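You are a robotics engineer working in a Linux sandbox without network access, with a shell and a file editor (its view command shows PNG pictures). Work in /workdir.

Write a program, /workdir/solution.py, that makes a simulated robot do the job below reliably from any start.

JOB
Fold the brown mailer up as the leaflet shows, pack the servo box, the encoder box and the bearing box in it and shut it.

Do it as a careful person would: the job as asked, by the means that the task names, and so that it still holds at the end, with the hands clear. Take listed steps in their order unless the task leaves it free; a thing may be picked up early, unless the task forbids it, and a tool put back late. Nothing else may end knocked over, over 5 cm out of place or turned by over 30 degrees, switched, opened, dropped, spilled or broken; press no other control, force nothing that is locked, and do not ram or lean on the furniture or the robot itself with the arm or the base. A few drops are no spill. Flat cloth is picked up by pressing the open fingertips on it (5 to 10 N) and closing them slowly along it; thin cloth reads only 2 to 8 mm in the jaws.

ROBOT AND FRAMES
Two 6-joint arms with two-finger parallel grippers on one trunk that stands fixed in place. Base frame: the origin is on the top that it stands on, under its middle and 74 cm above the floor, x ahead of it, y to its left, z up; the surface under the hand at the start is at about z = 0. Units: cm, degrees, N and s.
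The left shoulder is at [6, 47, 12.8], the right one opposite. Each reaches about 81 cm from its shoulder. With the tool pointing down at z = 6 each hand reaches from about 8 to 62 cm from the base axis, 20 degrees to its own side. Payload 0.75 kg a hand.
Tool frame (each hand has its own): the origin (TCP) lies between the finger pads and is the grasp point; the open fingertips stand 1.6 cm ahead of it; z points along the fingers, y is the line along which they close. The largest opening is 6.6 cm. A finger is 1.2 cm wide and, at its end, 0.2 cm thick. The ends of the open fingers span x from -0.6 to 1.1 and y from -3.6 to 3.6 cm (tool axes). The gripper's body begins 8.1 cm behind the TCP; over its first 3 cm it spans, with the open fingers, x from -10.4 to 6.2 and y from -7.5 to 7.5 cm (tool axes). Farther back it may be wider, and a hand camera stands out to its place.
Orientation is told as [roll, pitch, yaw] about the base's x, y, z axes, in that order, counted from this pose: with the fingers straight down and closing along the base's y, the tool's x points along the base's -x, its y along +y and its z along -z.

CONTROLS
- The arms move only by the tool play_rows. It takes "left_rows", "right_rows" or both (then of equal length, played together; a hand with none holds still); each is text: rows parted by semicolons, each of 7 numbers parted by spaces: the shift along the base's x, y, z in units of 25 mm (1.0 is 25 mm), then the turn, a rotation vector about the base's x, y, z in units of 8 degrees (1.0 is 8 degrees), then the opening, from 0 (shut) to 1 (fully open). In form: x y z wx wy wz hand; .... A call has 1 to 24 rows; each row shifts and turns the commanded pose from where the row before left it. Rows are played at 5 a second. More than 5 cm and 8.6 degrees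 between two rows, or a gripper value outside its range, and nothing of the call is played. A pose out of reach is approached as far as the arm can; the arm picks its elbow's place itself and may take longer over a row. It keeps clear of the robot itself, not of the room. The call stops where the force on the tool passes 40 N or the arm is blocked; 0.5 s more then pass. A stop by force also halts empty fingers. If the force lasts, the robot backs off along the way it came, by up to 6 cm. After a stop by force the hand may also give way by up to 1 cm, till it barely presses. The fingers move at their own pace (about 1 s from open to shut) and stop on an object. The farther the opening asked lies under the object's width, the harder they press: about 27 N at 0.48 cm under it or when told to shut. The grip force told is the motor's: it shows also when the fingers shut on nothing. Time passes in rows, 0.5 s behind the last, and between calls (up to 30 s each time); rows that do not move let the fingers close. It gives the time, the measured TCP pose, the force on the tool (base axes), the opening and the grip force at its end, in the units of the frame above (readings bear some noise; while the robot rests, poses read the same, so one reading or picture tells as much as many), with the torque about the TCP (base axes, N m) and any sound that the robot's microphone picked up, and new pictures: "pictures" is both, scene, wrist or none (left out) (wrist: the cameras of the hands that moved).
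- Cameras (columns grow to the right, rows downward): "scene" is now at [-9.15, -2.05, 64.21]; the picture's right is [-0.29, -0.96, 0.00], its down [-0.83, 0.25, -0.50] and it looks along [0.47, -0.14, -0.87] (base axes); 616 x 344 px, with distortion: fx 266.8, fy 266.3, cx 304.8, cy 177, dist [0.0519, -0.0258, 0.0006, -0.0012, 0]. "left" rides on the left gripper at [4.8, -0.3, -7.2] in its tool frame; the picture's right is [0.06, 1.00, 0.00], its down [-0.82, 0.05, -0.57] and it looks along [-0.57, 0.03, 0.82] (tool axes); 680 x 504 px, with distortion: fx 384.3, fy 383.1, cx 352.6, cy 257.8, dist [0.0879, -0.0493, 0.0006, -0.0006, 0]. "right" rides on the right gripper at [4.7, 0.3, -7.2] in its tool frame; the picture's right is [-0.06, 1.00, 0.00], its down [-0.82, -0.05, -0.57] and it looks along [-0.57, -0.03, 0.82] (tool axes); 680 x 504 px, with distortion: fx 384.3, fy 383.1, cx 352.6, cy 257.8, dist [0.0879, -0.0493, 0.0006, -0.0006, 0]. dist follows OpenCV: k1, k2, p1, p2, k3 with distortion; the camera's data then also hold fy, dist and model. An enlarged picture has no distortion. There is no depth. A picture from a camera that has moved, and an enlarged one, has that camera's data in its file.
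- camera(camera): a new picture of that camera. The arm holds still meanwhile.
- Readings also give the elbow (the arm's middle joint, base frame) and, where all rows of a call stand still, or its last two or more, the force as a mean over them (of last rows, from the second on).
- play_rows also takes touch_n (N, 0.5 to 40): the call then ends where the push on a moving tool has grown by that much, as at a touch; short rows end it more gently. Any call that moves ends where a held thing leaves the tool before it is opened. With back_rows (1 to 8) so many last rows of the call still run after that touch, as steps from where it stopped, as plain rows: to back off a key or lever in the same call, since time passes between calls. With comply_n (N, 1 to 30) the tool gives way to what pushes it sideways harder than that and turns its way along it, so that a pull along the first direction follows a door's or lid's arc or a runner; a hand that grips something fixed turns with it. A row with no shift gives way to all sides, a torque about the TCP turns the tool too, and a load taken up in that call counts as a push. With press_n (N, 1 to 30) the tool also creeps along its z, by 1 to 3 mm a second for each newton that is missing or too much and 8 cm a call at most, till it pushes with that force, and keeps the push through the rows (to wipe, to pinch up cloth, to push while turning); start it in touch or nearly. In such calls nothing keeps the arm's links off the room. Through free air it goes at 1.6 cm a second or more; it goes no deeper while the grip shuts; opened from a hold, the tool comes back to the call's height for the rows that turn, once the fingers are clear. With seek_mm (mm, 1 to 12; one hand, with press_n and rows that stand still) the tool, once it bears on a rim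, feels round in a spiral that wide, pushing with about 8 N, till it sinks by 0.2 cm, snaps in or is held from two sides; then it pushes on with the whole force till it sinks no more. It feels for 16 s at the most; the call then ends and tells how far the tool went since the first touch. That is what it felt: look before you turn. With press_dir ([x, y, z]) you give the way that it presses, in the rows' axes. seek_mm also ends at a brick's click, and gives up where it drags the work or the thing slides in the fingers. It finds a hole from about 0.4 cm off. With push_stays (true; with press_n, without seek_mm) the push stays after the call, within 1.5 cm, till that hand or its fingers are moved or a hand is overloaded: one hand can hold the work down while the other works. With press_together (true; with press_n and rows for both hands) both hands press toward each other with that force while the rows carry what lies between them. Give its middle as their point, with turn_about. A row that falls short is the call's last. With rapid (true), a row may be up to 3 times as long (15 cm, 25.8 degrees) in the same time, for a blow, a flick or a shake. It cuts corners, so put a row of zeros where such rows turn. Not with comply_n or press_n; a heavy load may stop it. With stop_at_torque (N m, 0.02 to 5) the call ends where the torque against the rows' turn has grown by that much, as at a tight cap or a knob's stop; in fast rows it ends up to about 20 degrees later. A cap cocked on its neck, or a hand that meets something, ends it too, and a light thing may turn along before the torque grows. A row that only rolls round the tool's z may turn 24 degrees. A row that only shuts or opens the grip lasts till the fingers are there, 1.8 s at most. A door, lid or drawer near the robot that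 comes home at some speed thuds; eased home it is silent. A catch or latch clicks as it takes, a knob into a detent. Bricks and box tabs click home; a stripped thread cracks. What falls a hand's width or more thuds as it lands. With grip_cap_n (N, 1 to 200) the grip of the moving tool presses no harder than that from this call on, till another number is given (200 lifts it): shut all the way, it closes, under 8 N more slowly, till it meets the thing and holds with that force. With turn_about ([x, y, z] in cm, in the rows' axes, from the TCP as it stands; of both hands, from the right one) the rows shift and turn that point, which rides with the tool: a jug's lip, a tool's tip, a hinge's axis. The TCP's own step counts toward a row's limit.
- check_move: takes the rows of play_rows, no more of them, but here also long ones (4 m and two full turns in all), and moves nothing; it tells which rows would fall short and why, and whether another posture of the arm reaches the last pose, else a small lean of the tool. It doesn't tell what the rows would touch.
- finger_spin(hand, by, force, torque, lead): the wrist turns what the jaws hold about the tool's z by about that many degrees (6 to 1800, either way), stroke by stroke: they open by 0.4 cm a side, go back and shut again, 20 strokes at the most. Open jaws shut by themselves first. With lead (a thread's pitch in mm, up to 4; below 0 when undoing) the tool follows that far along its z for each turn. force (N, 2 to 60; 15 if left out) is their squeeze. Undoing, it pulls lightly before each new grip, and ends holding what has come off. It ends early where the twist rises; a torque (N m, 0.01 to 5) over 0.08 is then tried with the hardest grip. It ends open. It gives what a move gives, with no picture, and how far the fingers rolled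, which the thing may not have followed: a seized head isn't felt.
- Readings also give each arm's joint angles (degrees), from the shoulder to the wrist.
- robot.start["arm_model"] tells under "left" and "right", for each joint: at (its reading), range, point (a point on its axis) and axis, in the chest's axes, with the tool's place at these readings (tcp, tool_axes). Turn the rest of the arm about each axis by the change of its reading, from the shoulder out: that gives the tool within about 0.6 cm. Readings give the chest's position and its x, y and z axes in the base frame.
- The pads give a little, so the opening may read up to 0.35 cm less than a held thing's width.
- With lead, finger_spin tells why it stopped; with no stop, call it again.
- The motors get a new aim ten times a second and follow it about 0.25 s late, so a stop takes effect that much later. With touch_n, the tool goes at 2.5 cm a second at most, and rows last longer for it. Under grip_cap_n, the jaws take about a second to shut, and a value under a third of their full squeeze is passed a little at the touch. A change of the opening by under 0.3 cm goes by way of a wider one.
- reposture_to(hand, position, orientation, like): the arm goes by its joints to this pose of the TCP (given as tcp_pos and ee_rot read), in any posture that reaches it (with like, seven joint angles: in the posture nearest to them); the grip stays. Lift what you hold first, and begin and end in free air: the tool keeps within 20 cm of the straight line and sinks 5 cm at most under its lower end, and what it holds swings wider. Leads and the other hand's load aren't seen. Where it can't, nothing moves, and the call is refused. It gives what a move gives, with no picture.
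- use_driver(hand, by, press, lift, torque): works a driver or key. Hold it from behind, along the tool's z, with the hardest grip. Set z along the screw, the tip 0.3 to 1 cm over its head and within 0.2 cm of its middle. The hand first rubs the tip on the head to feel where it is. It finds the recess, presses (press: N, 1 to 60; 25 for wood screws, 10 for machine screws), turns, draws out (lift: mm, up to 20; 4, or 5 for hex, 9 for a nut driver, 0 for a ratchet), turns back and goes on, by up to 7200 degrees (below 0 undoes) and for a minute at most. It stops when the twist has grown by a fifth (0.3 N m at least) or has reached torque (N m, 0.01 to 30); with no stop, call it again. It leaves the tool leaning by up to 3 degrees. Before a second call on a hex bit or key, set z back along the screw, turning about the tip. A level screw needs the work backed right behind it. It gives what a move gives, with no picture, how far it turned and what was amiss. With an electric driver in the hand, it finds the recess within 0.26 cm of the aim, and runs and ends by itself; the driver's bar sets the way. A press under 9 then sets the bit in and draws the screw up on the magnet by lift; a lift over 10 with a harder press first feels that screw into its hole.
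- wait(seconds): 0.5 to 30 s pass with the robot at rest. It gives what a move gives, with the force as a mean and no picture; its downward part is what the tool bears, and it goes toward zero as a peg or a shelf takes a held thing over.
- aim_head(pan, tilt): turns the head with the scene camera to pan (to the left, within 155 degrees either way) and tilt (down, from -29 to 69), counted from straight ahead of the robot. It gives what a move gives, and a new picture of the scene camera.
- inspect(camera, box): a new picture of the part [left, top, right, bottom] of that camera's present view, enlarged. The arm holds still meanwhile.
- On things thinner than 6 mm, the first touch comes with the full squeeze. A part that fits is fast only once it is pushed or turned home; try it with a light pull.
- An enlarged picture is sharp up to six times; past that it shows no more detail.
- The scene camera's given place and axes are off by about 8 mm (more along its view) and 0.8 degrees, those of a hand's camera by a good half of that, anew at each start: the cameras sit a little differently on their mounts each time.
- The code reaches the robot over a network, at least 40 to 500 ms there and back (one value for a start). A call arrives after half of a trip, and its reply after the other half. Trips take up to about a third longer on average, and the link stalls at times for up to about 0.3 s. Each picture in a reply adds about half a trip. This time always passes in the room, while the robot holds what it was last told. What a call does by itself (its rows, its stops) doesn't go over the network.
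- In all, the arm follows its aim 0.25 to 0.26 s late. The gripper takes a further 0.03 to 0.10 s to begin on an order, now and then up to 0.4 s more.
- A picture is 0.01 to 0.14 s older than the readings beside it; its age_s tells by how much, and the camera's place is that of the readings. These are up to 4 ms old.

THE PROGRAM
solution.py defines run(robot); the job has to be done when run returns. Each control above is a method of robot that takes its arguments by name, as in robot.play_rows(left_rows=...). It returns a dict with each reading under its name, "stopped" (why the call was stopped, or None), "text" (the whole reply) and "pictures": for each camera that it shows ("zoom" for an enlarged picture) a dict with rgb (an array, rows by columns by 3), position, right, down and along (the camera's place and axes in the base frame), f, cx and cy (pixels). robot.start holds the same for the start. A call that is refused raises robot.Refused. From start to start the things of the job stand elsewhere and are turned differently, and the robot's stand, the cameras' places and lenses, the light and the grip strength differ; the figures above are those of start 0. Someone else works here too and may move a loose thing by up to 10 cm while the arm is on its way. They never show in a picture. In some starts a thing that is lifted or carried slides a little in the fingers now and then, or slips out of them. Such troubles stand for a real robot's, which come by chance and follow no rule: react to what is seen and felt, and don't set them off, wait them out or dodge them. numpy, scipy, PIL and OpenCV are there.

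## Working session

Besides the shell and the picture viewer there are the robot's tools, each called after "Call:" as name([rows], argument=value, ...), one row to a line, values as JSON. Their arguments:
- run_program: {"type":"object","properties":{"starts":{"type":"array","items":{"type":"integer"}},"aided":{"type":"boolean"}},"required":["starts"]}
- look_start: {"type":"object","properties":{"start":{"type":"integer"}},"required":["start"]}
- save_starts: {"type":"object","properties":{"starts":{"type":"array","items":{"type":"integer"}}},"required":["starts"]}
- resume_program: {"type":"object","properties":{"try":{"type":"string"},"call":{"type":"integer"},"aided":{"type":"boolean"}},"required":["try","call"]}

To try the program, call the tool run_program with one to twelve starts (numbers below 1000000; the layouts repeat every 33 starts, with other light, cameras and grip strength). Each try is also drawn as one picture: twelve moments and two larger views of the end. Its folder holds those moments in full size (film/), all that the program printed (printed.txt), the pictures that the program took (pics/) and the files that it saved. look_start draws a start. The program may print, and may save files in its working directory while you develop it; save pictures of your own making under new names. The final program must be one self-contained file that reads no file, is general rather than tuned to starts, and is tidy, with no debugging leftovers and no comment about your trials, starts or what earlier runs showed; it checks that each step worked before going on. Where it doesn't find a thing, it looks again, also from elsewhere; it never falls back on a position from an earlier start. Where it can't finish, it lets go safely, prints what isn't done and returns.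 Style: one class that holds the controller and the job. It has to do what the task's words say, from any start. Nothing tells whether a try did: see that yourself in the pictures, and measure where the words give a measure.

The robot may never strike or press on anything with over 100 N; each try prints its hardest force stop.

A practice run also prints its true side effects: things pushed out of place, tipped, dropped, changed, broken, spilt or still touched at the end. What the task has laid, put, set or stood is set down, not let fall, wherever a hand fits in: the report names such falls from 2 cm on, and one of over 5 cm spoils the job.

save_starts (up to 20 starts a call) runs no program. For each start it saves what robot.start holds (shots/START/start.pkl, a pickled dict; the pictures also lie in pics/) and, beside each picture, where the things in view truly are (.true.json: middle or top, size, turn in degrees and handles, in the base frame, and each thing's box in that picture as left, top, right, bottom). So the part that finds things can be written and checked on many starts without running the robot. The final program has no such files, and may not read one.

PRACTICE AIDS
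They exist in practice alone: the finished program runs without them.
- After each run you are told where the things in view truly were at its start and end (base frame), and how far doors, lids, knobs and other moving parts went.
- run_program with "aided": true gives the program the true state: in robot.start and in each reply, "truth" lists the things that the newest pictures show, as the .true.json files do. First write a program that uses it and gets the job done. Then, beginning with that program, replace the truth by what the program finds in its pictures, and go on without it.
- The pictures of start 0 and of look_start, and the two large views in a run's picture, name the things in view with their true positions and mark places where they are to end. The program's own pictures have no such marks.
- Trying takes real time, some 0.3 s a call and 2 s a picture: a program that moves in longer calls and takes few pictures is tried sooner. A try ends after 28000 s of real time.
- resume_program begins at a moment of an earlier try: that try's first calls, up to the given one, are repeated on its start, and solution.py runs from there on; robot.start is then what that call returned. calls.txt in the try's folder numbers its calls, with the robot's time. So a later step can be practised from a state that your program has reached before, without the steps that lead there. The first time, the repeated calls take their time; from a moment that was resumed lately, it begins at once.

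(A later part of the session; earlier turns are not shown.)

```bash
cd /workdir && cat src/40_skills*
```

```text
    # ---------------------------------------------------------------- handling the mailer

    def way(self, *direction):
        """A direction of the mailer's frame in the base frame."""
        return turn(Z, self.state["yaw"]) @ vec(*direction)

    def at(self, *place):
        """A place of the mailer's frame in the base frame."""
        return vec(self.state["x"], self.state["y"], 0) + self.way(*place)

    def slant(self, hand, bearing, elevation, roll):
        """Tool axes with the wrist at a bearing (from the mailer's front toward the hand's side) and an elevation."""
        flat = self.way(cos(bearing), SIDES[hand] * sin(bearing), 0)
        shaft, up = cos(elevation) * flat + sin(elevation) * Z, cos(elevation) * Z - sin(elevation) * flat
        return leaning(shaft, turn(shaft, SIDES[hand] * roll) @ up)

    def upright(self, hand, tip):
        """Tool axes that point down at a place, leaning toward the shoulder as far as the reach asks."""
        toward = (self.arms[hand].points[1] - tip) * vec(1, 1, 0)
        lean = np.interp(np.linalg.norm(toward), (20, 60), (-10, 35))
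        return leaning(cos(lean) * Z + sin(lean) * unit(toward), X)

    def attempt(self, what, step):
        """Takes a step and tells whether it went well. After a mishap the hands draw back."""
        try:
            step()
        except RuntimeError as trouble:
            print(f"Trying to {what}: {trouble}.")
            self.let_go()
            return False
        return True

    def ensure(self, what, done, act, measure, tries=3):
        """Acts and measures till something is done."""
        for _ in range(tries):
            if done():
                return
            self.attempt(what, act)
            if not self.attempt(what, measure):
                measure()
        if not done():
            raise RuntimeError(f"could not {what}")

    def let_go(self):
        """Sets down what the hands carry, frees the card and draws both hands clear."""
        for hand, arm in sorted(self.arms.items(), key=lambda item: item[1].pressing):
            for _ in range(2):
                try:
                    if arm.loaded:
                        self.set_down_anywhere(hand)
                    if arm.asked < 0.1 < arm.opening - 0.1 and not arm.pressing:
                        self.move(hand, (None, None, 3))
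                    if self.room(hand, arm.opening)(arm.q) < 2:
                        self.back_out(hand)
                    break
                except RuntimeError as trouble:
                    print(f"Drawing the {hand} hand back: {trouble}.")
        self.clear_hands()

    def clear_hands(self):
        """Takes both hands to their own sides. One that is hemmed in tries again when the other has gone."""
        for hand in 2 * HANDS:
            try:
                self.stand_by(hand)
            except RuntimeError as trouble:
                print(f"Taking the {hand} hand aside: {trouble}.")

    def press(self, poses, force, height, give=1.2):
        """Sets shut fingertips down on places, from a height, and presses.

        A soft arm creeps outward as it presses, so the hand is drawn in by some way as the force grows.
        """
        for hand, (place, tool) in poses.items():
            place = place + (0.6 * abs(tool[2, 0]) + 0.2 * abs(tool[2, 1])) * Z
            self.go(hand, place + height * Z, tool, 0)
            self.move(hand, place + 1.5 * Z, free=True)
            self.move(hand, place + 0.6 * Z, step=0.5, free=True)
        tips, reached = {hand: self.goal(hand)[0] for hand in poses}, 0
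        for push, count in ((6, 4), (3 + force / 2, 3), (force, 4)) if force > 6 else ((force, 12),):
            paths = {}
            for hand, tip in tips.items():
                inward = give / force * unit((self.arms[hand].points[1] - tip) * vec(1, 1, 0))
                paths[hand] = self.line(hand, [tip + inward * n for n in np.linspace(reached, push, count + 1)[1:]])
                self.arms[hand].pressing = True
            self.play(paths, press_n=push, press_dir=DOWN, push_stays=push == force)
            reached = push

    def pin(self, hand, spot, tool, height):
        """Holds the mailer down at a spot. A tightly folded arm is nearer its force limit, so it presses less."""
        arm = self.arms[hand]
        if arm.pin == spot:
            return
        for name in HANDS:
            if self.arms[name].pressing:
                self.stand_by(name)
        place = self.at(*spot, CARD)
        self.press({hand: (place, tool)}, np.interp(self.posture(hand, place, tool)[2], (135, 152), (20, 16)), height)
        arm.pin = spot
        if self.has_moved(1.5):
            raise RuntimeError("the mailer is no longer where it was")

    def drag(self, x, y, yaw):
        """Slides the blank to a place under the pressing fingertips of both hands."""
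        spots = {"left": (-1.5, 12.5), "right": (-1.5, -8.5)}

        def act():
            places = {hand: self.at(*spot, CARD) for hand, spot in spots.items()}
            self.press({hand: (place, self.upright(hand, place)) for hand, place in places.items()}, 5, 5, give=0.3)
            if self.has_moved(2):
                raise RuntimeError("the blank is no longer where it was")
            for _ in range(3):
                paths, start = {}, dict(self.state)
                count = 6 + 2.5 * max(abs(x - start["x"]), abs(y - start["y"]), abs(yaw - start["yaw"]) / 4)
                for hand, spot in spots.items():
                    lag, tips = self.goal(hand)[0] - self.at(*spot, 0), []
                    for share in eased(count):
                        middle = (1 - share) * self.at(0, 0, 0) + share * vec(x, y, 0)
                        tips.append(middle + turn(Z, (1 - share) * start["yaw"] + share * yaw) @ vec(*spot, 0) + lag)
                    paths[hand] = self.line(hand, [(tip, self.upright(hand, tip)) for tip in tips], step=9)
                self.play(paths, sliding=True, press_n=5, press_dir=DOWN)
                self.state.update(x=x, y=y, yaw=yaw)
                self.locate(others=[start])
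                if self.stands_at(x, y, yaw, 0.5):
                    break
            for hand in spots:
                self.back_out(hand, 4)

        self.ensure("slide the blank", lambda: self.stands_at(x, y, yaw, 1), act, self.locate, tries=4)

    def shift(self, x, y, yaw):
        """Slides the mailer to a place by its front wall. The pinch also sets that wall exactly upright."""
        hand = "left" if self.state["y"] > 7 else "right"
        side = SIDES[hand]
        self.stand_by(OTHER[hand])
        if self.arms[hand].pressing:
            self.back_out(hand)
        tool = leaning(self.way(0, side * sin(22), cos(22)), self.way(0, -side, 0))
        grip = self.at(WALL_X, side * (1 if self.state[f"{hand} wing"] > 30 else 4), 3.8)
        above = grip + self.way(7 * cos(self.state["front"]), 0, 4.5)
        self.go(hand, above + 3.5 * Z, tool, 4.5)
        self.move(hand, above, free=True)
        self.move(hand, grip, step=1)
        self.move(hand, (grip, tool, 0))
        if not 0.05 < self.arms[hand].opening < 0.8:
            raise RuntimeError("the front wall is not between the fingers")
        self.state["front"] = 89.5
        self.locate()
        rot = turn(Z, yaw - self.state["yaw"])
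        grip = vec(x, y, 0.1) + rot @ (grip - self.at(0, 0, 0))
        self.move(hand, (grip, rot @ tool), step=1)
        self.state.update(x=x, y=y, yaw=yaw)
        self.move(hand, (None, None, 4))
        self.move(hand, grip + 6 * Z, grip + self.way(2, 0, 8), step=1.5)
        self.stand_by(hand)

    def carry(self, x, y, yaw, within):
        """Brings the mailer, once its walls are up, to a place."""
        self.ensure("move the mailer", lambda: self.stands_at(x, y, yaw, within), lambda: self.shift(x, y, yaw),
                    self.locate)

    def overfold(self, hand, pose_at, start, angle, seconds, wall=None):
        """Pushes a panel round to an angle and holds it there, adding gently what the soft arm falls short by."""
        def short():
            tip = self.pose(hand)[0]
            return angle - min(np.arange(angle - 40, angle + 20), key=lambda a: np.linalg.norm(pose_at(a)[0] - tip))

        asked = angle - 4
        self.move(hand, *map(pose_at, steps(start, asked, 7)), step=1)
        if wall and self.has_moved(2.5, {wall: (angle - 12, 10 if wall == "back" else 1)}):
            self.move(hand, *map(pose_at, steps(asked, 72, 8)), step=1.5)
            raise RuntimeError("the mailer slides from under the holding hand")
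        for _ in range(seconds // 5):
            while short() > 1 and asked < angle + 17 and np.linalg.norm(self.reply[hand + "_force"]) < 30:
                asked += 3
                self.move(hand, pose_at(asked))
            if short() < -3:
                asked -= 4
                self.move(hand, pose_at(asked))
            self.call("wait", seconds=5)
        self.move(hand, *map(pose_at, [*steps(asked, 112, 8), *steps(112, 72, 3)]), step=1.5)

    def round_crease(self, wall, radius, angle, y):
        """The place just outside the front or back wall when it stands at an angle."""
        outward = WALL_X + radius * cos(angle) + 0.55 * sin(angle)
        return self.at(outward if wall == "front" else -outward, y, CARD / 2 + radius * sin(angle) - 0.55 * cos(angle))

    # ---------------------------------------------------------------- front and back wall

    def scoop_pose(self, y, z):
        """The open left hand with its lower fingertip at a place beside the back wall's ear."""
        tool = leaning(self.way(0, cos(31), sin(31)), self.way(-1, 0, 0))
        return self.at(-11.6, y, z) + FULL_OPENING / 2 * tool[:, 1] * np.sign(tool[2, 1]), tool, FULL_OPENING

    def fork_pose(self, angle):
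        """The open left hand round the back wall's end, with its lower finger behind the wall."""
        inward, upward = between(angle, (14, 31, 0), (30, 23, 0), (45, 13, 4), (60, 2, 8), (75, -3, 12), (90, -5, 14),
                                 (110, -15, 16), (125, -24, 14))
        up, inside = self.way(-cos(angle), 0, sin(angle)), self.way(sin(angle), 0, cos(angle))
        tool = leaning(cos(upward) * (self.way(0, cos(inward), 0) + sin(inward) * inside) + sin(upward) * up, up)
        gap = 0.15 + max(0, 2 * np.tan(np.radians(inward - 5)))
        lower = self.at(-WALL_X, 8.5, CARD / 2) + 5.9 * up - gap * inside
        return lower + FULL_OPENING / 2 * tool[:, 1] * np.sign(tool[:, 1] @ inside), tool, FULL_OPENING

    def lift_back_wall(self):
        """Tips the blank over the table's edge, gets a finger under its rear and swings the back wall up."""
        self.drag(self.edge - 4.5, np.interp(self.edge, (34, 39), (-19.5, -17)), 0)
        self.go("left", *self.scoop_pose(21, 12), bend=-1)
        self.move("left", self.scoop_pose(19.5, 3), free=True)
        self.move("left", self.scoop_pose(18, 0.7), step=1, free=True)
        place = self.at(9, 2, 0.45)
        self.go("right", place + 8 * Z, leaning(self.way(0.3, -0.45, 0.83), self.way(1, 0.2, 0)), 0)
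        self.move("right", place + Z, free=True)
        wanted = place[2] - (place[0] - self.edge) * np.tan(np.radians(11))
        depth = wanted - 0.2
        for _ in range(4):
            self.move("right", vec(*place[:2], depth), step=0.3)
            miss = self.pose("right")[0][2] - wanted
            if miss < 0.1:
                break
            depth -= min(0.6, 1.5 * miss)
        self.move("left", self.scoop_pose(12.5, 0.7), step=0.7)
        self.move("right", place + Z, step=0.4)
        self.move("right", place + 4 * Z, free=True)
        self.state["left back ear"] = 20
        self.pin("right", (0, 4), leaning(self.way(0.55, -0.45, 0.7), self.way(1, 0.5, 0)), 3)
        self.move("left", self.fork_pose(14), step=0.7)
        self.move("left", *map(self.fork_pose, steps(14, 120, 5)), step=1)
        self.call("wait", seconds=20)
        self.move("left", *map(self.fork_pose, steps(120, 52, 10)), step=1.5)
        tip = self.goal("left")[0]
        self.move("left", tip + self.way(0, 12, 1.5), tip + self.way(-6, 16, 8), free=True)
        self.back_out("right", 3)

    def back_wall_pose(self, angle):
        """The shut left hand behind the back wall."""
        *shaft, housing, y = between(angle, (52, -0.25, 0.95, 0.2, -0.2, 9.3), (65, -0.3, 0.94, 0.15, -0.3, 9.3),
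                                     (78, -0.4, 0.9, 0.15, -0.5, 9.3), (90, -0.55, 0.8, 0.2, -0.5, 9),
                                     (100, -0.65, 0.7, 0.3, -0.3, 6), (112, -0.65, 0.65, 0.4, 0, 2),
                                     (140, -0.55, 0.62, 0.55, 0, 2))
        return self.round_crease("back", 6.5, angle, y), leaning(self.way(*shaft), self.way(housing, 0, 1)), 0

    def fold_back_wall(self, angle):
        """Folds the raised back wall far over, from behind."""
        if self.state["x"] > self.edge - 7.5:
            self.drag(*between(self.edge, (33, 24.3, -14, -11), (41, 31.3, -17, -2)))
        self.pin("right", (2.5, -16), self.slant("right", 80, 48, 30), 4)
        start = min(self.state["back"] - 10, 58)
        tip, tool, _ = self.back_wall_pose(start)
        self.go("left", tip + self.way(-3, 13, 2), tool, 0, bend=-1)
        self.move("left", tip + self.way(-3, 10, 0.5), free=True)
        self.move("left", tip + self.way(-2, 5, 0.5), tip, step=1.5)
        self.overfold("left", self.back_wall_pose, start, angle, 30, "back")
        tip = self.goal("left")[0]
        self.move("left", tip + self.way(-2.5, 3, 0), tip + self.way(-4, 10, 0), tip + self.way(-3, 16, 3), free=True)

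    def front_wall_pose(self, angle):
        """The shut right hand before the front wall."""
        shaft = between(angle, (80, 0.5, -0.7, 0.52), (100, 0.45, -0.6, 0.66))
        return self.round_crease("front", 5.6, angle, 8.5), leaning(self.way(*shaft), self.way(0, 1, 1)), 0

    def fold_front_wall(self, angle):
        """Hooks the front wall from below where it overhangs the table, and folds it far over."""
        self.pin("left", (-1.5, 16.3), self.slant("left", 85, 58, 90), 5)
        start = max(self.state["front"] - 25, 0)
        tip, tool, _ = self.front_wall_pose(start)
        if start < 15:
            self.go("right", self.at(15.8, 8.5, 8), tool, 0)
            self.move("right", self.at(15.8, 8.5, 0), self.at(15.3, 8.5, -2.8), free=True)
            self.move("right", self.at(12.6, 8.5, -2.5), self.at(12.3, 8.5, 0), step=0.5)
        else:
            self.go("right", tip + self.way(4, -2, 3), tool, 0)
        self.overfold("right", self.front_wall_pose, start, angle, 30, "front")
        self.back_out("right", 8)

    def raise_walls(self):
        """Step 2 of the leaflet: the back wall and the front wall stand up."""
        def measure_back(expected):
            ears = {f"{hand} back ear": (-15, 15) if expected > 70 else (3, 4) for hand in HANDS}
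            self.locate({"back": (expected, 20), **ears}, [dict(back=angle) for angle in (0, 25, 45, 65, 80, 100)])
< truncated lines 281-328 >
...ng"
        angles = {name: (self.state[name], 20 if name in ears else 10) for name in (*WALLS, *ears, wing)}
        guesses = [{ear: angle} for ear in ears for angle in (-75, -40, -10, 30, 60, 90)]
        guesses += [{wing: 0}, {wing: 60, "back": 72}, {wing: 60, "back": 88}]
        self.locate({**angles, "lid": (0, 5)}, guesses, hand, self.at(0, 10 * SIDES[hand], 3))

    def fold_ears(self):
        """Step 3 of the leaflet: the four ears turn in."""
        def left_out(hand):
            return [wall for wall in WALLS if self.state[f"{hand} {wall} ear"] < 65]

        def fold(hand):
            self.carry(*self.end_place(hand, min(self.edge - 4.2, 31)), within=2)
            self.pin_floor(OTHER[hand])
            for wall in left_out(hand):
                self.measure_end(hand)
                self.fold_ear(hand, wall)

        for hand in HANDS:
            self.ensure(f"fold the {hand} ears in", lambda: not left_out(hand), lambda: fold(hand),
                        lambda: self.measure_end(hand))

    def square_walls(self):
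        """Sets the front and back wall upright again, after their ears have pulled them outward."""
        if self.state["back"] < 88:
            self.pin_floor("left")
            self.go("right", self.at(-10.5, -19, 7), self.slant("right", 98, 22, 60), 0)
            self.move("right", self.at(-10.5, -14, 5), self.at(-10.5, -9.3, 5), free=True)
            self.move("right", self.at(-6.9, -9.3, 5), step=0.5)
            self.call("wait", seconds=10)
            self.move("right", self.at(-10, -9.3, 5), step=0.3)
            self.move("right", self.at(-10, -14, 5), self.at(-10, -19, 7), free=True)
            self.state["back"] = 91
        self.shift(*self.end_place("right", self.edge - 4.2))

    def side_pose(self, hand, angle):
        """The shut hand outside a side wall that is still straight."""
        radius, x, bearing, elevation = between(angle, (0, 13.4, 5.2, 50, 25), (25, 13.2, 4.5, 55, 22),
                                                (50, 12.3, 2.5, 80, 15), (70, 11, 1, 90, 15), (90, 9.6, 1, 90, 15))
        y, z = SIDE_Y + radius * cos(angle) + 0.4 * sin(angle), CARD / 2 + radius * sin(angle) - 0.4 * cos(angle)
        return self.at(x, SIDES[hand] * y, z), self.slant(hand, bearing, elevation, 90), 0

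    def roll_pose(self, hand, angle):
        """One finger turns the inner wall over by an angle. The other gets below the top and backs the outer wall."""
        top = vec(SIDE_Y - 0.66 * sin(angle / 2), 7.48 + 0.66 * cos(angle / 2))
        inner = top + 4.5 * vec(-sin(angle), cos(angle)) + 0.2 * vec(cos(angle), sin(angle))
        elevation, outer = between(angle, (0, 14, 12), (30, 26, 12), (45, 32, 11), (90, 62, 11), (120, 84, 11),
                                   (135, 90, 11))
        opening = np.clip((outer - inner[0]) / sin(elevation), 0, 6.5)
        y, z = inner + opening / 2 * vec(sin(elevation), -cos(elevation))
        return self.at(1, SIDES[hand] * y, z), self.slant(hand, 90, elevation, 90), opening

    def hook_side(self, hand):
        """Hooks a side panel from below where it overhangs the table, and raises it."""
        side, start = SIDES[hand], self.state[f"{hand} outer"] - 15
        if start < 15:
            start = 0
            self.go(hand, self.at(9, 27 * side, 8), self.side_pose(hand, 0)[1], 0)
            self.move(hand, self.at(9, 27 * side, 0), self.at(8.3, 26.5 * side, -2.6), free=True)
            self.move(hand, self.at(5.3, 24.3 * side, -2.6), self.at(5.2, 24.2 * side, 0), step=0.6)
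        else:
            self.go(hand, *self.side_pose(hand, start))
        self.move(hand, *(self.side_pose(hand, angle) for angle in steps(start, 80, 5)), step=1.2)
        tip, tool, opening = self.roll_pose(hand, 0)
        self.move(hand, (tip + self.way(0, 1.5 * side, 0), tool, opening), STAY, STAY, step=1)

    def prop_side(self, hand):
        """Pushes a side wall that has sprung back half rolled upright again, by its outer wall."""
        side = SIDES[hand]
        self.go(hand, self.at(1, 21.5 * side, 8), self.slant(hand, 90, 14, 90), FULL_OPENING)
        self.move(hand, self.at(1, 18 * side, 7.2), self.at(1, 10.6 * side, 7.2), step=0.7)

    def roll_side(self, hand):
        """Raises a side wall, rolls its inner half over the ears and presses its tabs into the floor."""
        side, other, self.clicks = SIDES[hand], OTHER[hand], 0
        self.carry(*self.end_place(hand, self.edge - 4.2), within=0.8)
        self.pin(other, (1, -4.2 * side), self.slant(other, 60, 80, 150), 12)
        bent = self.state[f"{hand} outer"] > 30 and self.state[f"{hand} top"] + self.state[f"{hand} inner"] > 25
        if bent:
            self.prop_side(hand)
        else:
            self.hook_side(hand)
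        self.move(hand, *(self.roll_pose(hand, angle) for angle in range(30 if bent else 0, 146, 5)), step=1)
        tool = self.slant(hand, 90, 90, 90)
        self.move(hand, (self.at(1, 9.3 * side, 1.5), tool, 3.9), step=0.5)
        self.move(hand, *((self.at(1, y * side, z), tool, opening) for y, z, opening in
                          ((9.7, 1.6, 3), (10.1, 1.7, 2), (10.4, 1.9, 1), (10.5, 2, 0), (10.5, 2, 0))), step=0.3)
        self.rub_down(hand)
        self.move(hand, self.at(1.5, 10.5 * side, 7), self.at(2.5, 10.5 * side, 10), free=True)
        self.state.update({f"{hand} outer": 90, f"{hand} top": 80, f"{hand} inner": 98})
        self.stand_by(other)

    def rub_down(self, hand):
        """Strokes down a pinched side wall with a light grip, which draws the tabs into their slots, and lets go."""
        side = SIDES[hand]
        for _ in range(3):
            self.move(hand, self.at(1, 10.5 * side, 2.4), STAY, STAY, step=0.5, grip_cap_n=2)
            self.move(hand, STAY, STAY, self.at(1, 10.5 * side, 0.1), STAY, step=0.2, grip_cap_n=4)
            if self.clicks >= 2:
                break
        self.move(hand, (self.at(1, 10.5 * side, 0.8), None, 1.3), grip_cap_n=200)
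        self.move(hand, (None, None, 4))

    def lock_side(self, hand, x, force):
        """Presses on a rolled side wall's top, which clicks its tabs home."""
        self.press({hand: (self.at(x, 10.4 * SIDES[hand], 7.75), self.slant(hand, 60, 82, 150))}, force, 2.5, give=0.6)
        self.back_out(hand, 3)

    def measure_side(self, hand):
        """Measures a side wall. Unless its tabs hold, the outer wall springs well back."""
        names = [f"{hand} {part}" for part in ("outer", "top", "inner")]
        guesses = [dict(zip(names, angles)) for angles in ((0, 0, 0), (40, 0, 0), (45, 25, 25), (52, 42, 67))]
        self.locate(dict(zip(names, ((90, 15), (81, 8), (99, 10)))), guesses, hand, self.at(0, 11 * SIDES[hand], 4))
        if self.state[names[0]] > 80:
            self.state.update(zip(names[1:], (81, 99)))

    def raise_side(self, hand):
        """Rolls a side wall, and presses on it at one place after another till both tabs have clicked."""
        def stands():
            return self.state[f"{hand} outer"] > 80

        def act():
            if stands():
                self.lock_side(hand, *presses.pop(0))
            else:
                self.roll_side(hand)

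        presses = [(2, 10), (3.5, 14), (-2, 14)]
        self.ensure(f"lock the {hand} side wall", lambda: stands() and (self.clicks >= 2 or not presses), act,
                    lambda: self.measure_side(hand), tries=7)

    def raise_sides(self):
        """Steps 4 and 5 of the leaflet: the side walls stand up, and roll over the ears till their tabs lock."""
        self.ensure("set the walls upright", lambda: all(self.state[wall] > 86 for wall in WALLS), self.square_walls,
                    lambda: self.measure_end("right"))
        self.raise_side("right")
        self.raise_side("left")
        self.state.update({name: 90 for name in PANELS if name.endswith("ear")}, front=90, back=91)

    # ---------------------------------------------------------------- the lid

    def wing_pose(self, hand, angle):
        """The open hand beside the lid, with its front fingertip outside a wing that stands at an angle."""
        x, y, opening = between(angle, (-25, -2.5, 5, 6.6), (0, 2.6, 5, 6.6), (30, 4.8, 4.2, 6.6), (60, 5.6, 2.2, 6.6),
                                (90, 5, -0.4, 6.4), (120, 4.3, -2.6, 5), (150, 2.6, -4, 3.1), (180, 0.4, -4.7, 1))
        tool = self.slant(hand, np.interp(angle, (0, 90), (100, 90)), 20, 180)
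        forward_way = tool[:, 1] * np.sign(tool[:, 1] @ self.way(1, 0, 0))
        return self.at(x - WALL_X, SIDES[hand] * (WING_Y + y), 13) - opening / 2 * forward_way, tool, opening

    def fold_wing(self, hand, angle):
        """Folds one of the lid's wings in to an angle and holds it there."""
        outward = self.way(0, SIDES[hand], 0)
        tip, tool, _ = self.wing_pose(hand, -25)
        self.go(hand, tip + 6 * outward + 2 * Z, tool, FULL_OPENING)
        self.move(hand, tip + 3 * outward, free=True)
        self.move(hand, tip, *(self.wing_pose(hand, a) for a in steps(-25, angle, 10)), step=1)
        self.call("wait", seconds=20)
        self.move(hand, *(self.wing_pose(hand, a) for a in steps(angle, 70, 10)), step=1)
        tip = self.goal(hand)[0]
        self.move(hand, tip + 4 * outward, tip + 8 * outward + 3 * Z, free=True)

    def tuck_pose(self, angle, opening=0, distance=0):
        """The right hand on the tuck flap, or a distance back from it, when the flap stands at an angle."""
        state = {**self.state, "tuck": angle}
        rot = panel_pose(state, "tuck")[0]
        shaft = rot @ unit([-1, -1, 0])
        return on_panel(state, "tuck", TUCK_X - 1.3, -5) + distance * shaft, leaning(shaft, -rot[:, 0]), opening

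    def fold_tuck(self):
        """Pinches the tuck flap and bends it past square, which leaves it springy enough to hold the lid."""
        start = self.state["tuck"]
        self.go("right", *self.tuck_pose(start, 4, 12))
        self.move("right", self.tuck_pose(start, 4, 8), free=True)
        self.move("right", self.tuck_pose(start, 4), step=1.2)
        self.move("right", (None, None, 0))
        self.move("right", *map(self.tuck_pose, steps(start, 112, 5)), step=1)
        self.call("wait", seconds=10)
        self.move("right", *map(self.tuck_pose, steps(112, 62, 5)), step=1)
        self.move("right", (None, None, 3))
        self.move("right", self.tuck_pose(62, 3, 11), step=1.5)

    def fold_lid_flaps(self):
        """Step 6 of the leaflet: the lid's two wings and its tuck flap turn in."""
        def steady(hand):
            if hand == "left":
                self.carry(27, -4, -20, within=2)
                self.pin("right", (2, -1), self.slant("right", 60, 80, 150), 12)
            else:
                self.carry(26, 2, 20, within=2)
                self.pin("left", (2, 4.5), self.slant("left", 30, 76, 150), 10)

        def measure_wing(hand):
            name = f"{hand} wing"
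            guesses = [{name: angle} for angle in (0, 40, 70, 85, 105)]
            self.locate({name: (93, 15), "lid": (0, 3)}, guesses, hand, self.at(-2, 9 * SIDES[hand], 14))

        def measure_tuck():
            self.locate({"tuck": (60, 20), "lid": (0, 3)}, [dict(tuck=angle) for angle in (0, 30, 80)])

        def turn_wing_in(hand):
            angles = iter((155, 163, 170))
            self.ensure(f"fold the {hand} wing in", lambda: self.state[f"{hand} wing"] > 81,
                        lambda: (steady(hand), self.fold_wing(hand, next(angles))), lambda: measure_wing(hand))

        turn_wing_in("left")
        self.ensure("fold the tuck flap", lambda: self.state["tuck"] > 45,
                    lambda: (steady("right"), self.fold_tuck()), measure_tuck)
        turn_wing_in("right")

    def corner_pose(self, lid, tuck, slope=None):
        """The right hand astride the tuck's crease, one fingertip on the tuck and one on or over the lid.

        With a slope for the line between the fingertips, the hand is wide open and only the one on the lid touches.
        """
        state = {**self.state, "back": 90, "lid": lid, "tuck": tuck}
        rear, front = on_panel(state, "lid", TUCK_X + 4.3, 0, -0.25), on_panel(state, "tuck", TUCK_X - 4.3, 0, -0.25)
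        span = front - rear
        if slope is not None or span[2] > 0:
            span = FULL_OPENING * self.way(cos(slope or 0), 0, sin(slope or 0))
        opening, right = min(np.linalg.norm(span), FULL_OPENING), self.way(0, -1, 0)
        tool = leaning(cos(14) * np.cross(right, unit(span)) + sin(14) * right, -right)
        return (front - opening / 2 * unit(span) if slope is None else rear + span / 2), tool, opening

    def lower_lid(self):
        """While the left hand backs the mailer, the right one leads the tuck inside and presses the lid home."""
        if self.state["lid"] < 20:
            self.carry(*PACKING_PLACE, within=1.5)
        stop = self.at(-7.1, 0, 4.5)
        self.go("left", stop + self.way(-3.5, 12, 3), self.slant("left", 122, 26, 95), 0)
        self.move("left", stop + self.way(-2, 3, 0), stop + self.way(-1.2, 0, 0), free=True)
        self.move("left", stop, step=0.4)
        self.locate()
        lid, tuck = self.state["lid"], self.state["tuck"]
        legs = [[(lid, tuck), (4, 70), (8, 78), (14, 85), (20, 90)], [(27, 93), (35, 95), (42, 97)],
                [(45, 102), (48, 110), (50, 116)], [(54, 117), (57, 117)], [(61, 117), (66, 114)],
                [(68, 110, -24), (71, 105, -12), (76, 100, -2)], [(85, 95, 6), (95, 90, 10)]]
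        if lid > 65 and tuck > 80:
            legs = [[(lid, tuck, -2)], legs[-1]]
        legs = [[(max(angle, lid), *rest) for angle, *rest in leg] for leg in legs]
        tip, tool, opening = self.corner_pose(*legs[0][0])
        self.go("right", tip + 4.5 * Z, tool, opening)
        self.move("right", tip + 2 * Z, free=True)
        lag = np.zeros(3)
        for leg in legs:
            poses = [self.corner_pose(*angles) for angles in leg]
            self.move("right", *((tip + lag, tool, opening) for tip, tool, opening in poses), step=0.6)
            lag += 0.6 * (poses[-1][0] - self.pose("right")[0])
        self.call("wait", seconds=20)
        self.move("right", self.goal("right")[0] + 3 * Z, step=0.3)
        self.state.update(lid=91, tuck=89)
        self.back_out("right", 6)
        self.move("left", stop + self.way(-2, 3, 0), stop + self.way(-3.5, 12, 3), free=True)

    def shut(self):
        """Step 7 of the leaflet: the lid shuts with its wings and its tuck inside."""
        def measure():
            self.stand_by("left")
            ajar = ((0, 62), (20, 65), (38, 68), (56, 55), (70, 102), (80, 97))
            guesses = [dict(lid=lid, tuck=tuck) for lid, tuck in ajar]
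            self.locate({"lid": (91, 15), "tuck": (89, 15)}, guesses, "right", self.at(3, -3, 7))

        self.ensure("shut the lid", lambda: self.state["lid"] > 85.5 and self.state["tuck"] > 80, self.lower_lid,
                    measure)
```

```bash
cd /workdir && sed -n 276,332p src/40_skills.py; cat src/50_boxes.py; cat src/90_run.py
```

```text
    def raise_walls(self):
        """Step 2 of the leaflet: the back wall and the front wall stand up."""
        def measure_back(expected):
            ears = {f"{hand} back ear": (-15, 15) if expected > 70 else (3, 4) for hand in HANDS}
            self.locate({"back": (expected, 20), **ears}, [dict(back=angle) for angle in (0, 25, 45, 65, 80, 100)])

        def measure_front():
            ears = {f"{hand} front ear": (-20, 15) for hand in HANDS}
            self.locate({"front": (88, 20), **ears}, [dict(front=angle) for angle in (0, 30, 55, 75, 100)],
                        "right", self.at(6, -7, 3))

        self.ensure("lift the back wall", lambda: self.state["back"] > 35, self.lift_back_wall,
                    lambda: measure_back(55))
        for wall, fold, measure in (("back", self.fold_back_wall, lambda: measure_back(88)),
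                                    ("front", self.fold_front_wall, measure_front)):
            angles = iter((152, 157, 162))
            self.ensure(f"fold the {wall} wall up", lambda: self.state[wall] > 76, lambda: fold(next(angles)), measure)

    # ---------------------------------------------------------------- ears and side walls

    def end_place(self, hand, x):
        """The mailer's place at a distance ahead where one hand can work on the end on its side."""
        return x, -0.6 * SIDES[hand] * (35.3 - x), -3 * SIDES[hand]

    def fold_ear(self, hand, wall):
        """Folds one ear far in. It is pushed low at first, or its wall would lean and wedge it on the side panel."""
        name, side, ahead = f"{hand} {wall} ear", SIDES[hand], 1 if wall == "front" else -1
        leans, start = self.state[wall], min(self.state[name], 0) - 24
        bearings = (55, 65, 70, 85, 100) if wall == "front" else (92, 92, 90, 82, 62)

        def pose_at(angle):
            state = {**self.state, name: angle, wall: np.interp(angle, (0, 40, 100, 150), (leans, 90, 90, 84))}
            height = np.interp(angle, (-25, 0, 25, 70), (3, 1.8, 1.8, 3))
            tool = self.slant(hand, np.interp(angle, (-60, -20, 20, 90, 150), bearings), 40, 90)
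            return on_panel(state, name, ahead * (WALL_X + height), side * (EAR_Y + 5), -0.7), tool, 0

        tip, tool, _ = pose_at(start)
        outward = self.way(-ahead * sin(start + 24), side * cos(start + 24), 0)
        self.go(hand, tip + 4 * outward + 8 * Z, tool, 0)
        self.move(hand, tip + 4 * outward + Z, tip + 3 * outward, free=True)
        self.move(hand, tip, step=1)
        self.overfold(hand, pose_at, start, 150, 20)
        tip = self.goal(hand)[0]
        self.move(hand, tip + self.way(0, 4 * side, 2), tip + self.way(0, 8 * side, 8), free=True)
        self.state[name] = 90

    def pin_floor(self, hand):
        """Holds the mailer down by its floor, between the standing walls."""
        self.pin(hand, (0.5, 4 * SIDES[hand]), self.slant(hand, 60, 72, 135), 11)

    def measure_end(self, hand):
        """Measures the walls and the ears at one end of the mailer, and the lid and its wing above them."""
        ears, wing = [f"{hand} {wall} ear" for wall in WALLS], f"{hand} wing"
        angles = {name: (self.state[name], 20 if name in ears else 10) for name in (*WALLS, *ears, wing)}
        guesses = [{ear: angle} for ear in ears for angle in (-75, -40, -10, 30, 60, 90)]
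        guesses += [{wing: 0}, {wing: 60, "back": 72}, {wing: 60, "back": 88}]
        self.locate({**angles, "lid": (0, 5)}, guesses, hand, self.at(0, 10 * SIDES[hand], 3))

    # ---------------------------------------------------------------- the small boxes

    def find_box(self, name, view):
        """Finds a small box on the table: in a view of it all, in an enlarged one, or else with the hands' cameras."""
        middle, half = ((self.edge - 12) / 2, 0), ((self.edge + 12) / 2, 60)
        box = self.spot_box(view, name, middle, half, least=0.35)
        if box and box.likeness < 0.7:
            box = self.spot_box(self.look_at([box.place]), name, box.place, (12, 12))
        spots = [(hand, vec(x, y * SIDES[hand], 0)) for x, y in ((28, 24), (10, 24), (28, 44)) for hand in HANDS]
        while spots and not box:
            hand, spot = spots.pop(0)
            ways = [vec(0.3, 0, 1), vec(0, 0.3, 1), vec(0, -0.3, 1), vec(0.5, -0.3 * SIDES[hand], 1)]
            box = self.spot_box(self.peer(hand, spot, ways, 34), name, middle, half)
            self.stand_by(hand)
        if not box:
            raise RuntimeError(f"the {name} is not found")
        return box

    def find_boxes(self, names):
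        """Finds small boxes by their names, with the hands out of the camera's way."""
        self.clear_hands()
        view = self.look("scene")
        return {name: self.find_box(name, view) for name in names}

    def grasp_pose(self, hand, box, leans):
        """The easiest pose for taking a box by its long sides, with the hand leaning along it."""
        tip = box.place + 0.55 * Z
        tools = [(lean, leaning(cos(lean) * Z + sin(lean) * heading + sway * np.cross(Z, heading), heading), sway)
                 for heading in (turn(Z, box.yaw + half_turn) @ X for half_turn in (0, 180))
                 for lean in leans for sway in (0, -0.14, 0.14)]
        _, tool, _ = max(tools, key=lambda t: min(self.ease(hand, tip + 2 * Z, t[1], FULL_OPENING), 3)
                         - abs(t[0]) / 60 - 4 * abs(t[2]) - np.linalg.norm(to_rotvec(t[1] @ leaning(Z, X).T)) / 400)
        return tip, tool

    def draw_out(self, hand, name, box):
        """Slides a box that lies too near an arm's base to be grasped outward, under the fingertips."""
        outward = (box.place - self.arms[hand].points[1]) * vec(1, 1, 0)
        distance, outward = np.linalg.norm(outward), unit(outward)
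        box = self.spot_box(self.peer(hand, box.place, [Z + 0.6 * outward], 22), name, box.place, (12, 12))
        if box is None:
            raise RuntimeError(f"the {name} is no longer where it was")
        place, shift = box.place + max(13.6 - distance, -0.4) * outward + 1.5 * Z, 7 * unit(outward + X)
        tools = [leaning(cos(15) * Z + sin(15) * outward, turn(Z, yaw) @ X) for yaw in range(0, 360, 45)]
        self.press({hand: (place, max(tools, key=lambda tool: self.ease(hand, place + Z, tool, 0)))}, 8, 6, give=0)
        slide = [self.goal(hand)[0] + share * shift for share in eased(24)]
        self.move(hand, *slide, sliding=True, press_n=8, press_dir=DOWN)
        self.back_out(hand, 4)
        box.place = box.place + shift
        return box

    def pick(self, hand, name, box, leans):
        """Picks a box up, looking again on the way down in case it has been moved."""
        for _ in range(4):
            tip, tool = self.grasp_pose(hand, box, leans)
            near_base = np.linalg.norm(tip - self.arms[hand].points[1]) < 23.5
            if near_base and (name in self.missed or self.ease(hand, tip + 2 * Z, tool, FULL_OPENING) < 1):
                box = self.draw_out(hand, name, box)
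                tip, tool = self.grasp_pose(hand, box, leans)
            self.missed.add(name)
            self.go(hand, tip + tool @ vec(2.5, 0, -9), tool, FULL_OPENING)
            for back in (9, 3.5):
                self.move(hand, (tip + tool @ vec(2.5 * (back > 5), 0, -back), tool), free=True)
                seen = self.spot_box(self.look(hand), name, box.place, (12, 12))
                if seen is None:
                    raise RuntimeError(f"the {name} is no longer where it was")
                twist = (seen.yaw - box.yaw + 90) % 180 - 90
                moved = np.linalg.norm(seen.place - box.place) > 2 or abs(twist) > 12
                box, tip, tool = seen, seen.place + 0.55 * Z, turn(Z, twist) @ tool
                if moved:
                    break
            if not moved:
                break
        self.move(hand, (tip - 2.5 * tool[:, 2], tool), free=True)
        self.move(hand, tip, step=0.7)
        self.move(hand, (tip, tool, 0))
        if abs(self.arms[hand].opening - BOXES[name].width) > 0.7:
            self.move(hand, (tip, tool, FULL_OPENING))
            raise RuntimeError(f"the {name} is not between the fingers")
        self.arms[hand].loaded = True
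        self.missed.discard(name)
        self.move(hand, tip + 4.5 * Z, step=1.5, free=True)
        return tool

    def set_down(self, hand, tip, spare):
        """Lowers the box in a hand to a place and opens the fingers by some way."""
        arm = self.arms[hand]
        if arm.opening < 2:
            arm.loaded = False
            raise RuntimeError("the box has slipped from the fingers")
        self.move(hand, tip + 1.2 * Z, step=1.2)
        self.move(hand, tip, step=0.4)
        arm.loaded = False
        self.move(hand, (None, None, min(arm.opening + spare, FULL_OPENING)))

    def set_down_anywhere(self, hand):
        """Puts a carried box down below the hand, or farther off if the table ends there or card is in the way."""
        arm = self.arms[hand]
        tip, tool = self.pose(hand)
        if arm.opening < 2:
            arm.loaded = False
            return
        height = 0.55
        if self.over_floor(tip, (2.5, 7)):
            height += CARD
        elif tip[2] > 3 and (tip[0] > self.edge - 4 or cdist([tip[:2]], self.rim()[:, :2]).min() < 7):
            tip = vec(24, 32 * SIDES[hand], 6)
            self.go(hand, tip, tool)
        self.set_down(hand, vec(*tip[:2], height), 0.8)

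    def over_floor(self, place, half):
        """Whether a place lies over the middle of the mailer's floor, within a half length and width."""
        return np.all(np.abs((place - self.at(0, 0, 0)) @ turn(Z, self.state["yaw"]))[:2] < half)

    def clear_table(self):
        """Moves the boxes that lie where the blank will be worked on to the table's front corners."""
        def is_aside(box):
            return box.place[0] > 17 and (box.place[1] > 38 or box.place[1] < -49)

        def move_one():
            name = max((name for name in boxes if not is_aside(boxes[name])), key=lambda name: boxes[name].place[0])
            hand = "left" if boxes[name].place[1] > 0 else "right"
            taken = [box.place for other, box in boxes.items() if other != name] + list(self.rim())
            places = [vec(x, y, 0) for x, y in PARKING_PLACES if y * SIDES[hand] > 0]
            place = max(places, key=lambda place: min(cdist([place], taken).min(), 8.5))
            tool = self.pick(hand, name, boxes[name], (0, 15, -15, 30, -30))
            heading = np.degrees(np.arctan2(tool[0, 1], -tool[1, 1]))
            turns = [turn(Z, yaw - heading) @ tool for yaw in range(0, 360, 180)]
            tool = max(turns, key=lambda axes: self.ease(hand, place + 2.5 * Z, axes, FULL_OPENING))
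            self.go(hand, place + 5 * Z, tool)
            self.set_down(hand, place + 0.55 * Z, 1.5)
            self.back_out(hand, 6)

        def measure():
            boxes.update(self.find_boxes(BOXES))
            self.locate()

        boxes = self.find_boxes(BOXES)
        self.ensure("clear the boxes away", lambda: all(map(is_aside, boxes.values())), move_one, measure, tries=7)

    def stow(self, name):
        """Picks a box up and lays it in its place on the mailer's floor, coming in under the tuck flap."""
        box, slot = self.find_boxes([name])[name], BOXES[name]
        hand = "left" if box.place[1] > self.state["y"] else "right"
        self.pick(hand, name, box, (16,))
        tool = leaning(self.way(sin(16), -sin(slot.lean), cos(16)), self.way(1, 0, 0))
        tip = self.at(0.5, slot.slot, 0.85 + 0.02 * abs(slot.lean))
        beside, over_rim = self.at(5.5, 18 * SIDES[hand], 11), self.at(5.5, 6 * SIDES[hand], 10)
        under_tuck, above = tip + self.way(1.5, 0, 9), tip + 7 * Z
        self.go(hand, beside, tool)
        if self.has_moved(1):
            raise RuntimeError("the mailer is no longer where it was")
        self.move(hand, over_rim, under_tuck, above, free=True)
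        self.set_down(hand, tip, 0.8)
        self.move(hand, above, under_tuck, step=1.5)
        self.note_packed(self.look(hand))
        self.move(hand, over_rim, beside, free=True)
        self.stand_by(hand)

    def note_packed(self, view):
        """Notes the boxes that a view shows on the mailer's floor."""
        for name in BOXES:
            box = self.spot_box(view, name, self.at(0, 0, 0), (7, 11), CARD)
            if box and self.over_floor(box.place, (5, 8.5)):
                self.packed.add(name)

    def pack(self):
        """Lays the three boxes side by side in the mailer."""
        def measure(name):
            self.locate()
            if name not in self.packed:
                ways = [self.way(0.45, 0.3, 1), self.way(0.4, 0.5, 1)]
                self.note_packed(self.peer("left", self.at(0, 0, 0), ways, 24))
                self.stand_by("left")

        self.carry(*PACKING_PLACE, within=1.5)
        self.stand_by("right")
        for name in BOXES:
            self.ensure(f"pack the {name}", lambda: name in self.packed, lambda: self.stow(name),
                        lambda: measure(name), tries=4)

    # ---------------------------------------------------------------- the job

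    def prepare(self):
        """Finds the blank and the table's edge, and brings the cameras and the arms to agree."""
        if not any(self.attempt("find the blank", lambda: (self.find_blank(), self.calibrate())) for _ in range(3)):
            raise RuntimeError("could not find the blank")

    def run(self):
        """Does the job stage by stage. Where a stage cannot be done, it lets go and tells what is left."""
        stages = [("finding the mailer", self.prepare), ("making room on the table", self.clear_table),
                  ("raising the front and back wall", self.raise_walls), ("folding the ears", self.fold_ears),
                  ("locking the side walls", self.raise_sides), ("folding the lid's flaps", self.fold_lid_flaps),
                  ("packing the boxes", self.pack), ("shutting the lid", self.shut)]
        try:
            while stages:
                stages[0][1]()
                stages.pop(0)
            self.clear_hands()
            print("The mailer is folded, packed and shut.")
        except Exception as trouble:
            print(f"Stopped, {trouble}. Not done: {', '.join(name for name, _ in stages)}.")
            self.let_go()


def run(robot):
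    """Does the whole job with a robot."""
    MailerJob(robot).run()
```

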